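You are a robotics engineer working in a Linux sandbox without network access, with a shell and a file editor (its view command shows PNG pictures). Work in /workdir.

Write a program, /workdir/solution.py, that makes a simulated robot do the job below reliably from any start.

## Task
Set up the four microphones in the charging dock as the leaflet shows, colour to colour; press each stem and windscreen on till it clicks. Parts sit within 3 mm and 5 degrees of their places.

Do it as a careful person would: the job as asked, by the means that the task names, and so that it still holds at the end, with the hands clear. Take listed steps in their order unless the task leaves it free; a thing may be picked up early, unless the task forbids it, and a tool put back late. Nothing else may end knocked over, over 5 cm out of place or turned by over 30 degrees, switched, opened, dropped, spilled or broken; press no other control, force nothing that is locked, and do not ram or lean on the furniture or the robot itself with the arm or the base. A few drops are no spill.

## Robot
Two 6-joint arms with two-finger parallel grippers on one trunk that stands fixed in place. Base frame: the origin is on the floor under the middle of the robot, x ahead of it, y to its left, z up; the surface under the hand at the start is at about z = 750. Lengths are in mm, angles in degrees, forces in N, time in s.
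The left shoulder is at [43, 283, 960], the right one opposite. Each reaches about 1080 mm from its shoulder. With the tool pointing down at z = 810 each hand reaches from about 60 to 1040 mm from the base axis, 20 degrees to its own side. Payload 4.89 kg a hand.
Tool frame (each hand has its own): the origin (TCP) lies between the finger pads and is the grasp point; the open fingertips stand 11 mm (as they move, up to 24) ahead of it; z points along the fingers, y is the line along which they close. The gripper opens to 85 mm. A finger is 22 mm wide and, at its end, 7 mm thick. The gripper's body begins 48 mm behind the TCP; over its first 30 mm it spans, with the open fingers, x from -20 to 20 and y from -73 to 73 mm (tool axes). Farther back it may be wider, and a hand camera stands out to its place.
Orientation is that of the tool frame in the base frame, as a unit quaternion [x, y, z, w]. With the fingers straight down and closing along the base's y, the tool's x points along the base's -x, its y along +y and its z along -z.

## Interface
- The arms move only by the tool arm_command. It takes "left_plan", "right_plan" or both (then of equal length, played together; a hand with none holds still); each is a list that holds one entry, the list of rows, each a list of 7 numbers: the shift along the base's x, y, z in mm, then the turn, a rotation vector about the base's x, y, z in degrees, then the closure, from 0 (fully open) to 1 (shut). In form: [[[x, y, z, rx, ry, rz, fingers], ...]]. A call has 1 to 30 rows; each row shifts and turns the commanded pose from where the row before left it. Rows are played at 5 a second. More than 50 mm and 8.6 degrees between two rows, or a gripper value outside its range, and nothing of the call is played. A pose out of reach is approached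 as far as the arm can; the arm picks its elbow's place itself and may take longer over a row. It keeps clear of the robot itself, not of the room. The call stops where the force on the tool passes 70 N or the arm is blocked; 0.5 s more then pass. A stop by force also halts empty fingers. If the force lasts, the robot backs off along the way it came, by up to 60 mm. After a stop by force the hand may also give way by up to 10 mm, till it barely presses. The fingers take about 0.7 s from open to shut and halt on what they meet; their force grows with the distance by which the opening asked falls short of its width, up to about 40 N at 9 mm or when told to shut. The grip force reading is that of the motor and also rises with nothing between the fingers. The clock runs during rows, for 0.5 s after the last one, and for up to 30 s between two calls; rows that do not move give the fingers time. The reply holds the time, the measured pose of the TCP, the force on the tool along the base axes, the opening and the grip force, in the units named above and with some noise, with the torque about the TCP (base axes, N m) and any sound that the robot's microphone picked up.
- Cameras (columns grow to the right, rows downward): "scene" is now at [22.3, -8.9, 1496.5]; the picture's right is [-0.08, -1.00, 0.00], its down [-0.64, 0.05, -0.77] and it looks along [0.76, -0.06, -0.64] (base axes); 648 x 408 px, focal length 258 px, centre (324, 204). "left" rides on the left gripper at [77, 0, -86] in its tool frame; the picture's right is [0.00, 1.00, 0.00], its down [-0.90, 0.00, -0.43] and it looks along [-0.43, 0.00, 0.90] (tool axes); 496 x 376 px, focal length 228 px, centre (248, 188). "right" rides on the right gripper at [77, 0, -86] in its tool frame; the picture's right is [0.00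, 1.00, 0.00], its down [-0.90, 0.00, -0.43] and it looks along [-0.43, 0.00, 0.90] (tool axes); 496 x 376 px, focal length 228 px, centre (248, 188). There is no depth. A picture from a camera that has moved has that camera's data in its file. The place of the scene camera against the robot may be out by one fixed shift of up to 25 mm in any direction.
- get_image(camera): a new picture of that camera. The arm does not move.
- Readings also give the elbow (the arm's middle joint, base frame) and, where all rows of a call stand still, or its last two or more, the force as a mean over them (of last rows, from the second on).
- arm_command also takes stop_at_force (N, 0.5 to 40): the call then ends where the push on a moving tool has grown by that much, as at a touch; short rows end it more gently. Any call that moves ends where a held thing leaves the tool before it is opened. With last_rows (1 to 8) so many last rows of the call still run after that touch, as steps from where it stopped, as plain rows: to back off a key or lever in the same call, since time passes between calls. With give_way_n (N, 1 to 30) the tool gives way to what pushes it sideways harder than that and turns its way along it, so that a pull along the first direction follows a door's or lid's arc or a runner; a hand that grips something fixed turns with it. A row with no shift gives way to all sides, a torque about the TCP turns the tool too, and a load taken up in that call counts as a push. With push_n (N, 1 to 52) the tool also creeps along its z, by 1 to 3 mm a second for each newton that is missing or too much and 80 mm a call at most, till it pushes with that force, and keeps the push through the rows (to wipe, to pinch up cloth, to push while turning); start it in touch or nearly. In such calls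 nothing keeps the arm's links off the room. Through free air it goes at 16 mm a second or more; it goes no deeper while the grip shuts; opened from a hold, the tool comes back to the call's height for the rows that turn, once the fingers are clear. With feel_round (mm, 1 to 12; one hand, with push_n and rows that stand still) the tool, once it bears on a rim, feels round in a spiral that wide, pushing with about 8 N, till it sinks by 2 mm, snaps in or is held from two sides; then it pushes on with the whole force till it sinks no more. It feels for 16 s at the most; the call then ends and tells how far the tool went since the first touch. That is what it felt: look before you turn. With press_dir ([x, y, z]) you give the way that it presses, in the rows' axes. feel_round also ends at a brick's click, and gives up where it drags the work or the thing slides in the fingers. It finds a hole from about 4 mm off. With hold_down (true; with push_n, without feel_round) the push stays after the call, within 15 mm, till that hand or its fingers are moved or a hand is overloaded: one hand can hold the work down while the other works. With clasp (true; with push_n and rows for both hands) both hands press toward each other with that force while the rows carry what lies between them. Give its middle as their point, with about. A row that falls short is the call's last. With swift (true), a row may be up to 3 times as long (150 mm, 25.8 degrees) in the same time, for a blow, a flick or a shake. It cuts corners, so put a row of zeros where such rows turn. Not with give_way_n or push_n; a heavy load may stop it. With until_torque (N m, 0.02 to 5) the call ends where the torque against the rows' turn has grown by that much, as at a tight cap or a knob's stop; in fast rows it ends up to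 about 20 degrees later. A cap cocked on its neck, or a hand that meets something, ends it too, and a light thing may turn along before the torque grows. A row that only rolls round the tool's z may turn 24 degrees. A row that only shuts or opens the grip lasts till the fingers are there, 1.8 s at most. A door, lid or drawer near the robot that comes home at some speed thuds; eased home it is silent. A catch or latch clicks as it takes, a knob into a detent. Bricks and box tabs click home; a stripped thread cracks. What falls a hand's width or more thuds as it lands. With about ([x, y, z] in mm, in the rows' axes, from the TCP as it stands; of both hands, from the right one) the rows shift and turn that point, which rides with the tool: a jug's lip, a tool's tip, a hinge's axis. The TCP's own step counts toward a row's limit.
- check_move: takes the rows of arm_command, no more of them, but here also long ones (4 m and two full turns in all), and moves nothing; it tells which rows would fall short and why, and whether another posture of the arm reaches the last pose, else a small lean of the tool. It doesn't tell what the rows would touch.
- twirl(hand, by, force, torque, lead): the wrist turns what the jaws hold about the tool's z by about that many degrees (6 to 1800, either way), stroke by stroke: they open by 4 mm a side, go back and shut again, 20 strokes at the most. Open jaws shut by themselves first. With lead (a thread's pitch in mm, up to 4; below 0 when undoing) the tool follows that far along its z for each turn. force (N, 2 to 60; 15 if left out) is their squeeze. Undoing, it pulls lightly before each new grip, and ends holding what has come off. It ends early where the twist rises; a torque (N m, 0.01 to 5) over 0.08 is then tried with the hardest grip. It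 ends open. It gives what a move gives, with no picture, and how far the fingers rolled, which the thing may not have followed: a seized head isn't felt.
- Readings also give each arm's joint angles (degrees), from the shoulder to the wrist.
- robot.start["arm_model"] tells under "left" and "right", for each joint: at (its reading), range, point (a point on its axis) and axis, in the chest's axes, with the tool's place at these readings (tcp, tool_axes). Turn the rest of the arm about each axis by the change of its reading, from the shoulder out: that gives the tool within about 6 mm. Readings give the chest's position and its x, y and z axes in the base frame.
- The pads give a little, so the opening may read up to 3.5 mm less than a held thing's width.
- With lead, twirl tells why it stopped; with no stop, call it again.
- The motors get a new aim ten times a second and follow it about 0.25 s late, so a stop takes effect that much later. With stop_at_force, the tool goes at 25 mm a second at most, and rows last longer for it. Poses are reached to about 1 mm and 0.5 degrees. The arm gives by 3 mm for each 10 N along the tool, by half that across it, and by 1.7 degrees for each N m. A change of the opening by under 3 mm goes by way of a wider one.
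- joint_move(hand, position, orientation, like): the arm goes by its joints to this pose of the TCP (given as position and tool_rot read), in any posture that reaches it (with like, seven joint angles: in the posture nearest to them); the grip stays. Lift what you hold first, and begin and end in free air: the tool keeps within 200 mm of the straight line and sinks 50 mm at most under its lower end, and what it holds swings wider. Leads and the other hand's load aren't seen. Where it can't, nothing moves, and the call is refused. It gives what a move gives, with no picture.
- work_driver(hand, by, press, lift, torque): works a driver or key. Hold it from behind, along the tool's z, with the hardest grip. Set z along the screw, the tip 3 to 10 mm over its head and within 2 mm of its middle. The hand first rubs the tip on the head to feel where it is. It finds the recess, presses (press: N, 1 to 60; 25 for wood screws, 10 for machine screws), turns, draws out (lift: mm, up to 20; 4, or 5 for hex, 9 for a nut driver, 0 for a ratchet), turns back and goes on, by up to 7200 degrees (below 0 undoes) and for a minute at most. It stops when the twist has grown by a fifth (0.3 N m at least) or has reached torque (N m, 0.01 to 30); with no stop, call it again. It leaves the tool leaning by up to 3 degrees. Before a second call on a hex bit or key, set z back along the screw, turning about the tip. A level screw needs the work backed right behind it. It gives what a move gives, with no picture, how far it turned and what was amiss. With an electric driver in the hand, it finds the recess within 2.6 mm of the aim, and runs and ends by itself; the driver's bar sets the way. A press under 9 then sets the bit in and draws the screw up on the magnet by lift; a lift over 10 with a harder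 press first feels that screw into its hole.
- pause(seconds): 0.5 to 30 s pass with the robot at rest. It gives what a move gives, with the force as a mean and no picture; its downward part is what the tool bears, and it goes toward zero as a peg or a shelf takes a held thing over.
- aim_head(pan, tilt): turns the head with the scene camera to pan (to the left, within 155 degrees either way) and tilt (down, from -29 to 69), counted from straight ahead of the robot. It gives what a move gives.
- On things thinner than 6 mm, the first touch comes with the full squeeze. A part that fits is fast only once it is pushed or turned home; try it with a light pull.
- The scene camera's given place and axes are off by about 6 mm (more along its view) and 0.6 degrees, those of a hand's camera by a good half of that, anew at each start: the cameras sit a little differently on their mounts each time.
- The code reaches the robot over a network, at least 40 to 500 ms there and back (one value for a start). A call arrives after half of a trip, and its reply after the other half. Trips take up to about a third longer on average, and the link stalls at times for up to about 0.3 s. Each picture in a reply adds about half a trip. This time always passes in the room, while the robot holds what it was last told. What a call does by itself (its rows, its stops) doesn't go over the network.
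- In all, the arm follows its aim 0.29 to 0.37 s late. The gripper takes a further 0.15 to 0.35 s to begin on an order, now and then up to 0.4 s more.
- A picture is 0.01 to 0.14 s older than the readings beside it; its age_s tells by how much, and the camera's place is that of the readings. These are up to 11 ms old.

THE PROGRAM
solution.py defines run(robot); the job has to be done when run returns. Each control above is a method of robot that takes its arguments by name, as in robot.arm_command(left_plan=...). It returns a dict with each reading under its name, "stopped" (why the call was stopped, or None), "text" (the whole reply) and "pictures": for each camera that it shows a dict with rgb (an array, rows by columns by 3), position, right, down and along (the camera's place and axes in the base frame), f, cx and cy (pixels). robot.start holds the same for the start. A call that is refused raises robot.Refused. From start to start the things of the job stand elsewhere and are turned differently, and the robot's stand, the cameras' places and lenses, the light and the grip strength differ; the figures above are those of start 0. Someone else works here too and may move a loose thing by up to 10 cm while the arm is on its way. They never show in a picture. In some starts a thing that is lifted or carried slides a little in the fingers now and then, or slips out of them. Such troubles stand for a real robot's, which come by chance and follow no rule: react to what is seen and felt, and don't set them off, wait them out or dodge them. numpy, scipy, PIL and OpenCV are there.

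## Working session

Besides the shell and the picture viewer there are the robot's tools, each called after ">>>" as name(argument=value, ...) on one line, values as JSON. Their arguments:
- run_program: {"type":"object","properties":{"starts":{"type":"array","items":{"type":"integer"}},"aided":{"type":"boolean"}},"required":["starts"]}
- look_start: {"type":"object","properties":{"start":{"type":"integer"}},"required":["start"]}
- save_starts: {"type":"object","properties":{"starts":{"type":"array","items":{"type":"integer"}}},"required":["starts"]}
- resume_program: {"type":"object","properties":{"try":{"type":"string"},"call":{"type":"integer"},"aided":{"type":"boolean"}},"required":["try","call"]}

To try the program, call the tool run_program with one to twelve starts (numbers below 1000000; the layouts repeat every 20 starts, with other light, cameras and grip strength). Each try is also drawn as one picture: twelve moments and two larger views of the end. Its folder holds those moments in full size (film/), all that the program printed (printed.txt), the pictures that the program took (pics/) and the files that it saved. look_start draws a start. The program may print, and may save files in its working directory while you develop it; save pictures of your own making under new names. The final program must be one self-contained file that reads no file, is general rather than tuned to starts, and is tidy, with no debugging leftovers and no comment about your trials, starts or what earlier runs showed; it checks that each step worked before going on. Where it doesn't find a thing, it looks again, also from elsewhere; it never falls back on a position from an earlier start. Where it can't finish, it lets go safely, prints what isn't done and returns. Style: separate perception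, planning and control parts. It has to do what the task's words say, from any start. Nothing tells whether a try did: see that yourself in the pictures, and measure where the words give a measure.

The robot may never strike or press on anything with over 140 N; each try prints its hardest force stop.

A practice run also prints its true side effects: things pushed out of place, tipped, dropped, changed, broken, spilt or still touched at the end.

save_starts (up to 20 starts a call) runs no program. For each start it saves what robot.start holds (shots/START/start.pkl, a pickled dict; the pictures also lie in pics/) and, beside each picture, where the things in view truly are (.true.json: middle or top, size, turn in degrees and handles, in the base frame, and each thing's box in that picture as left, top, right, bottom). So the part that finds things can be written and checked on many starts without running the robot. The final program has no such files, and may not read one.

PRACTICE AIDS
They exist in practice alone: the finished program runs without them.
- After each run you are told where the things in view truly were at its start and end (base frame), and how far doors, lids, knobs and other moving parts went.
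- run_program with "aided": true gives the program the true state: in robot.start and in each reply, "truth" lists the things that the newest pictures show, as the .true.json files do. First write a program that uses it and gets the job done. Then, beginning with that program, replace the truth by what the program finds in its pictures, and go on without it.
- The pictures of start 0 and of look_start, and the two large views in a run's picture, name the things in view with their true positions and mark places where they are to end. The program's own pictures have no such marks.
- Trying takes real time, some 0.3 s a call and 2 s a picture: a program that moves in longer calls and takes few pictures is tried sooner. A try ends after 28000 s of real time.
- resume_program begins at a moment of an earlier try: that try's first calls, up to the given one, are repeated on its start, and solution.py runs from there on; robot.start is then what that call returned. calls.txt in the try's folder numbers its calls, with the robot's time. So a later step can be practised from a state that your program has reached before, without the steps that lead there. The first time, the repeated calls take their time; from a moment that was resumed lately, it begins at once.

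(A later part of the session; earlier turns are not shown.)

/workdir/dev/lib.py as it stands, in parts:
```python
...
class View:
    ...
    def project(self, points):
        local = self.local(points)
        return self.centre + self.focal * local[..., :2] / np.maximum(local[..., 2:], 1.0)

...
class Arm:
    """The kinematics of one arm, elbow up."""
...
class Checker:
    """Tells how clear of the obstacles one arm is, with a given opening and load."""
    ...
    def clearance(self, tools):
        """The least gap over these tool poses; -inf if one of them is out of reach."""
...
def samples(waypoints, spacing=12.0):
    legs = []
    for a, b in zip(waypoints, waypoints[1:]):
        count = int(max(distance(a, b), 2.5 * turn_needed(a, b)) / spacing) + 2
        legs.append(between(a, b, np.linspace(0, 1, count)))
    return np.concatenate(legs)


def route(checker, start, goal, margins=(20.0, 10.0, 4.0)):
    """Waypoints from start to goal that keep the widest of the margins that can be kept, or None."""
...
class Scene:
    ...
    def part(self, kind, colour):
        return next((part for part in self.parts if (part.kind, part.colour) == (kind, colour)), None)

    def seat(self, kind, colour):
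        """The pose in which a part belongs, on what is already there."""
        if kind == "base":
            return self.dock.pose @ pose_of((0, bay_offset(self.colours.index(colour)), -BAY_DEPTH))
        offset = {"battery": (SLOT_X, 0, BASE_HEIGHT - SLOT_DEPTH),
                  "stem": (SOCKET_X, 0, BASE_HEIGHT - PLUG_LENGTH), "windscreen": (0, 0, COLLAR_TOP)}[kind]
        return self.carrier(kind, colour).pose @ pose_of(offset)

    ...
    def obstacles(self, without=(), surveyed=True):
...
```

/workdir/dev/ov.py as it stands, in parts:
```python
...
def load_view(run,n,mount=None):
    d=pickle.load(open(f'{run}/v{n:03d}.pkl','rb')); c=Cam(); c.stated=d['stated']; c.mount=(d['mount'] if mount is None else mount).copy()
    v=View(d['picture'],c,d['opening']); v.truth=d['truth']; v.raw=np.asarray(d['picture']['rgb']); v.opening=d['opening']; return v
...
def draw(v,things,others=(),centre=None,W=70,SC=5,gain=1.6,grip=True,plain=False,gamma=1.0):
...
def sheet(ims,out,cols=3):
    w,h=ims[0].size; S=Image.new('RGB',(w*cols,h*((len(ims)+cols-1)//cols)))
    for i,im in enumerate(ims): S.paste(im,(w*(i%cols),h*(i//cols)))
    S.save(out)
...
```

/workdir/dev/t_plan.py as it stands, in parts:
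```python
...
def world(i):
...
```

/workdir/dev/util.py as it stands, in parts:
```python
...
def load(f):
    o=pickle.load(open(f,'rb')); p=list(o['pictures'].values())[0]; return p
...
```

```bash
cd /workdir; grep -E "^\s+\[(89|91|93)\]" runs/006_start4/printed.txt | cut -c1-200; ls runs/006_start4 | grep -v pkl; grep -E "^ *(91)\b" runs/006_start4/calls.txt | cut -c1-1500; python3 - <<'EOF'
import sys; sys.path.insert(0,'dev')
from ov import *
from t_plan import world
for n in (53,63,70,75,77,85,90,92):
    try:
        v=load_view('runs/006_start4',n); print(n,[(t['centre'],t['tilt']) for t in v.truth if 'stem' in t['name']])
    except Exception as e: pass
st,sc=world(4)
for c in sc.colours: sc.part('base',c).pose=sc.seat('base',c)
a=load_view('runs/006_start4',90).tool; b=load_view('runs/006_start4',92).tool
ch=Checker(Arm('right',st),sc.obstacles(),62)
w=route(ch,a,b); print([x[:3,3].round() for x in [a]+w], ch.clearance(samples([a]+w)))
EOF
```

```text
   [89] t176.6 r 4r d[ 0.  0. 42.]  at [806.7, 23.9, 842.1] F [-0.1, 0.0, -0.9] w 62.6 0.1   
   [91] t182.2 r 20r d[-125.   182.5   22.4]  at [682.1, 207.6, 864.7] F [-0.4, 0.6, 0.1] w 44.3 0.0   
   [93] t184.4 r 4r d[ -0.3   0.3 -20.5]  at [681.9, 207.5, 843.6] F [-0.5, -0.4, -0.4] w 44.3 0.0   
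calls.txt
film
film.png
pics
printed.txt
solution.py
91 182.2 s arm_command
53 [([754.0, 115.0, 860.0], 0), ([910.0, 105.0, 860.0], 0), ([676.0, 120.0, 860.0], 0), ([832.0, 110.0, 860.0], 0)]
63 [([754.0, 115.0, 860.0], 0), ([910.0, 105.0, 860.0], 0), ([676.0, 120.0, 860.0], 0), ([832.0, 110.0, 860.0], 0)]
70 [([754.0, 115.0, 860.0], 0), ([910.0, 105.0, 860.0], 0), ([676.0, 120.0, 860.0], 0), ([832.0, 110.0, 860.0], 0)]
75 [([754.0, 115.0, 860.0], 0), ([910.0, 105.0, 860.0], 0), ([676.0, 120.0, 860.0], 0), ([832.0, 110.0, 860.0], 0)]
77 [([754.0, 115.0, 860.0], 0), ([910.0, 105.0, 860.0], 0), ([676.0, 120.0, 860.0], 0), ([832.0, 110.0, 860.0], 0)]
85 [([754.0, 115.0, 860.0], 0), ([910.0, 105.0, 860.0], 0), ([676.0, 120.0, 860.0], 0), ([832.0, 110.0, 860.0], 0)]
90 [([754.0, 115.0, 860.0], 0), ([910.0, 105.0, 860.0], 0), ([676.0, 120.0, 860.0], 0), ([832.0, 110.0, 860.0], 0)]
92 [([747.0, 125.0, 861.0], 9), ([910.0, 105.0, 861.0], 0), ([676.0, 120.0, 861.0], 0), ([832.0, 110.0, 861.0], 0)]
[array([807.,  24., 842.]), array([807.,  24., 935.]), array([804.,  56., 935.]), array([682., 207., 935.]), array([682., 207., 865.])] 4.822944619488091
```

>>> save_starts(starts=[20,21,22,23,24,25,26,27,28,29,30,31,32,33,34,35,36,37,38,39])

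```text
shots/20: start.pkl, pics/000_scene.true.json, pics/000_right.true.json, pics/000_left.true.json
shots/21: start.pkl, pics/000_scene.true.json, pics/000_right.true.json, pics/000_left.true.json
shots/22: start.pkl, pics/000_scene.true.json, pics/000_right.true.json, pics/000_left.true.json
shots/23: start.pkl, pics/000_scene.true.json, pics/000_right.true.json, pics/000_left.true.json
shots/24: start.pkl, pics/000_scene.true.json, pics/000_right.true.json, pics/000_left.true.json
shots/25: start.pkl, pics/000_scene.true.json, pics/000_right.true.json, pics/000_left.true.json
shots/26: start.pkl, pics/000_scene.true.json, pics/000_right.true.json, pics/000_left.true.json
shots/27: start.pkl, pics/000_scene.true.json, pics/000_right.true.json, pics/000_left.true.json
shots/28: start.pkl, pics/000_scene.true.json, pics/000_right.true.json, pics/000_left.true.json
shots/29: start.pkl, pics/000_scene.true.json, pics/000_right.true.json, pics/000_left.true.json
shots/30: start.pkl, pics/000_scene.true.json, pics/000_right.true.json, pics/000_left.true.json
shots/31: start.pkl, pics/000_scene.true.json, pics/000_right.true.json, pics/000_left.true.json
shots/32: start.pkl, pics/000_scene.true.json, pics/000_right.true.json, pics/000_left.true.json
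shots/33: start.pkl, pics/000_scene.true.json, pics/000_right.true.json, pics/000_left.true.json
shots/34: start.pkl, pics/000_scene.true.json, pics/000_right.true.json, pics/000_left.true.json
shots/35: start.pkl, pics/000_scene.true.json, pics/000_right.true.json, pics/000_left.true.json
shots/36: start.pkl, pics/000_scene.true.json, pics/000_right.true.json, pics/000_left.true.json
shots/37: start.pkl, pics/000_scene.true.json, pics/000_right.true.json, pics/000_left.true.json
shots/38: start.pkl, pics/000_scene.true.json, pics/000_right.true.json, pics/000_left.true.json
shots/39: start.pkl, pics/000_scene.true.json, pics/000_right.true.json, pics/000_left.true.json
```

```bash
cd /workdir; cat > dev/odd.py <<'EOF'
import json,glob,numpy as np,os,sys
for i in sorted(map(int,os.listdir('/workdir/shots'))):
    th={}
    for f in glob.glob(f'/workdir/shots/{i}/pics/*.true.json'):
        for t in json.load(open(f))['things']: th[(t['name'],tuple(t['centre']))]=t
    for kind in ['base','battery','stem','windscreen']:
        L=[th[k] for k in sorted(th) if kind in k[0]]
        y=[t['yaw'] for t in L]; c=np.array([t['centre'] for t in L])
        if len(L)!=4 or np.ptp(y)>2 or np.abs(np.linalg.norm(np.diff(c,axis=0),axis=1)-78).max()>3: print(i,kind,[(*map(int,t['centre']),int(t['yaw']),t['tilt']) for t in L])
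print({k[0] for k in th})
EOF
python3 dev/odd.py; python3 - <<'EOF'
import sys; sys.path.insert(0,'dev')
from ov import *
ims=[]
for n in (144,309):
    v=load_view('runs/006_start2',n); c=v.project(np.array([860,132,790.]))
    ims.append(draw(v,[],centre=c,W=80,SC=4,plain=True,gain=2))
for n in sorted(glob.glob('runs/006_start2/v0[23]*.pkl'))[3:5]:
    v=load_view('runs/006_start2',int(n[-7:-4])); c=v.project(np.array([860,132,790.]))
    ims.append(draw(v,[],centre=c,W=80,SC=4,plain=True,gain=2))
sheet(ims,'pics/o1.png',2)
EOF
```

```text
2 battery [(670, 195, 790, -93, 0), (748, 191, 790, -93, 0), (860, 132, 790, 101, 0), (903, 183, 790, -93, 0)]
7 base [(687, -330, 787, -1, 0), (765, -345, 787, -176, 0), (843, -333, 787, -1, 0), (921, -334, 787, -1, 0)]
22 battery [(670, 195, 790, -93, 0), (748, 191, 790, -93, 0), (860, 132, 790, 101, 0), (903, 183, 790, -93, 0)]
27 base [(687, -330, 787, -1, 0), (765, -346, 787, -176, 0), (843, -333, 787, -1, 0), (921, -334, 787, -1, 0)]
{'microphone base', 'gooseneck stem', 'foam windscreen', 'battery pack'}
```

View /workdir/pics/o1.png

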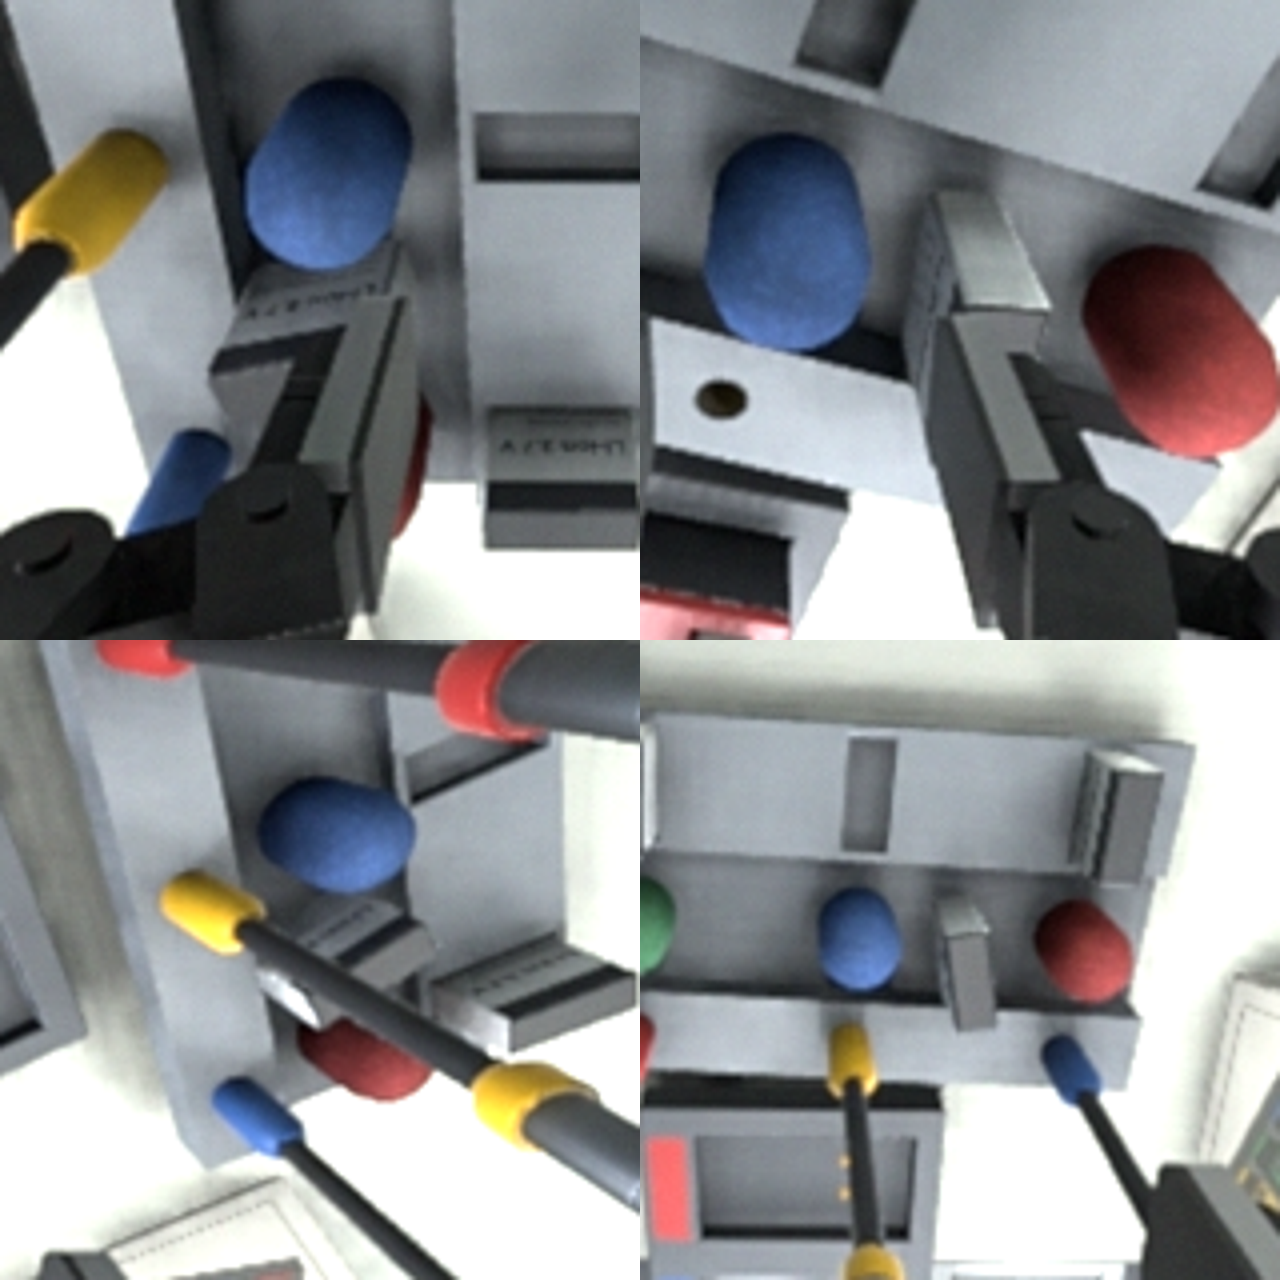

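```bash
cd /workdir; python3 - <<'EOF'
import sys,collections; sys.path.insert(0,'dev')
from ov import *
seen={}
for f in sorted(glob.glob('runs/00[56]*/v*.pkl')):
    for t in pickle.load(open(f,'rb'))['truth']:
        if t['name'] not in ('microphone base','gooseneck stem','foam windscreen','battery pack'): seen.setdefault((f.split('/')[1],t['name']),[]).append((f[-7:-4],t))
for k,v in seen.items(): print(k,len(v),v[0], v[-1][1]['centre'])
ims=[]
r='runs/006_start7'; fs=sorted(glob.glob(r+'/v*.pkl'))
for f in (fs[6],fs[13],fs[-3],fs[9]):
    v=load_view(r,int(f[-7:-4])); ims.append(Image.fromarray(np.clip(v.raw*1.5,0,255).astype(np.uint8)).resize((744,564),Image.BICUBIC))
sheet(ims,'pics/o1.png',2)
EOF
```

```text
('006_start4', 'parts stand') 1 ('020', {'name': 'parts stand', 'centre': [796.0, 160.0, 768.0], 'size': [124.0, 290.0, 36.0], 'yaw': -94.0, 'tilt': 0, 'foot_top_z': [750.0, 786.0]}) [796.0, 160.0, 768.0]
('006_start7', 'parts stand') 1 ('020', {'name': 'parts stand', 'centre': [812.0, 155.0, 768.0], 'size': [124.0, 290.0, 36.0], 'yaw': -85.0, 'tilt': 0, 'foot_top_z': [750.0, 786.0]}) [812.0, 155.0, 768.0]
```

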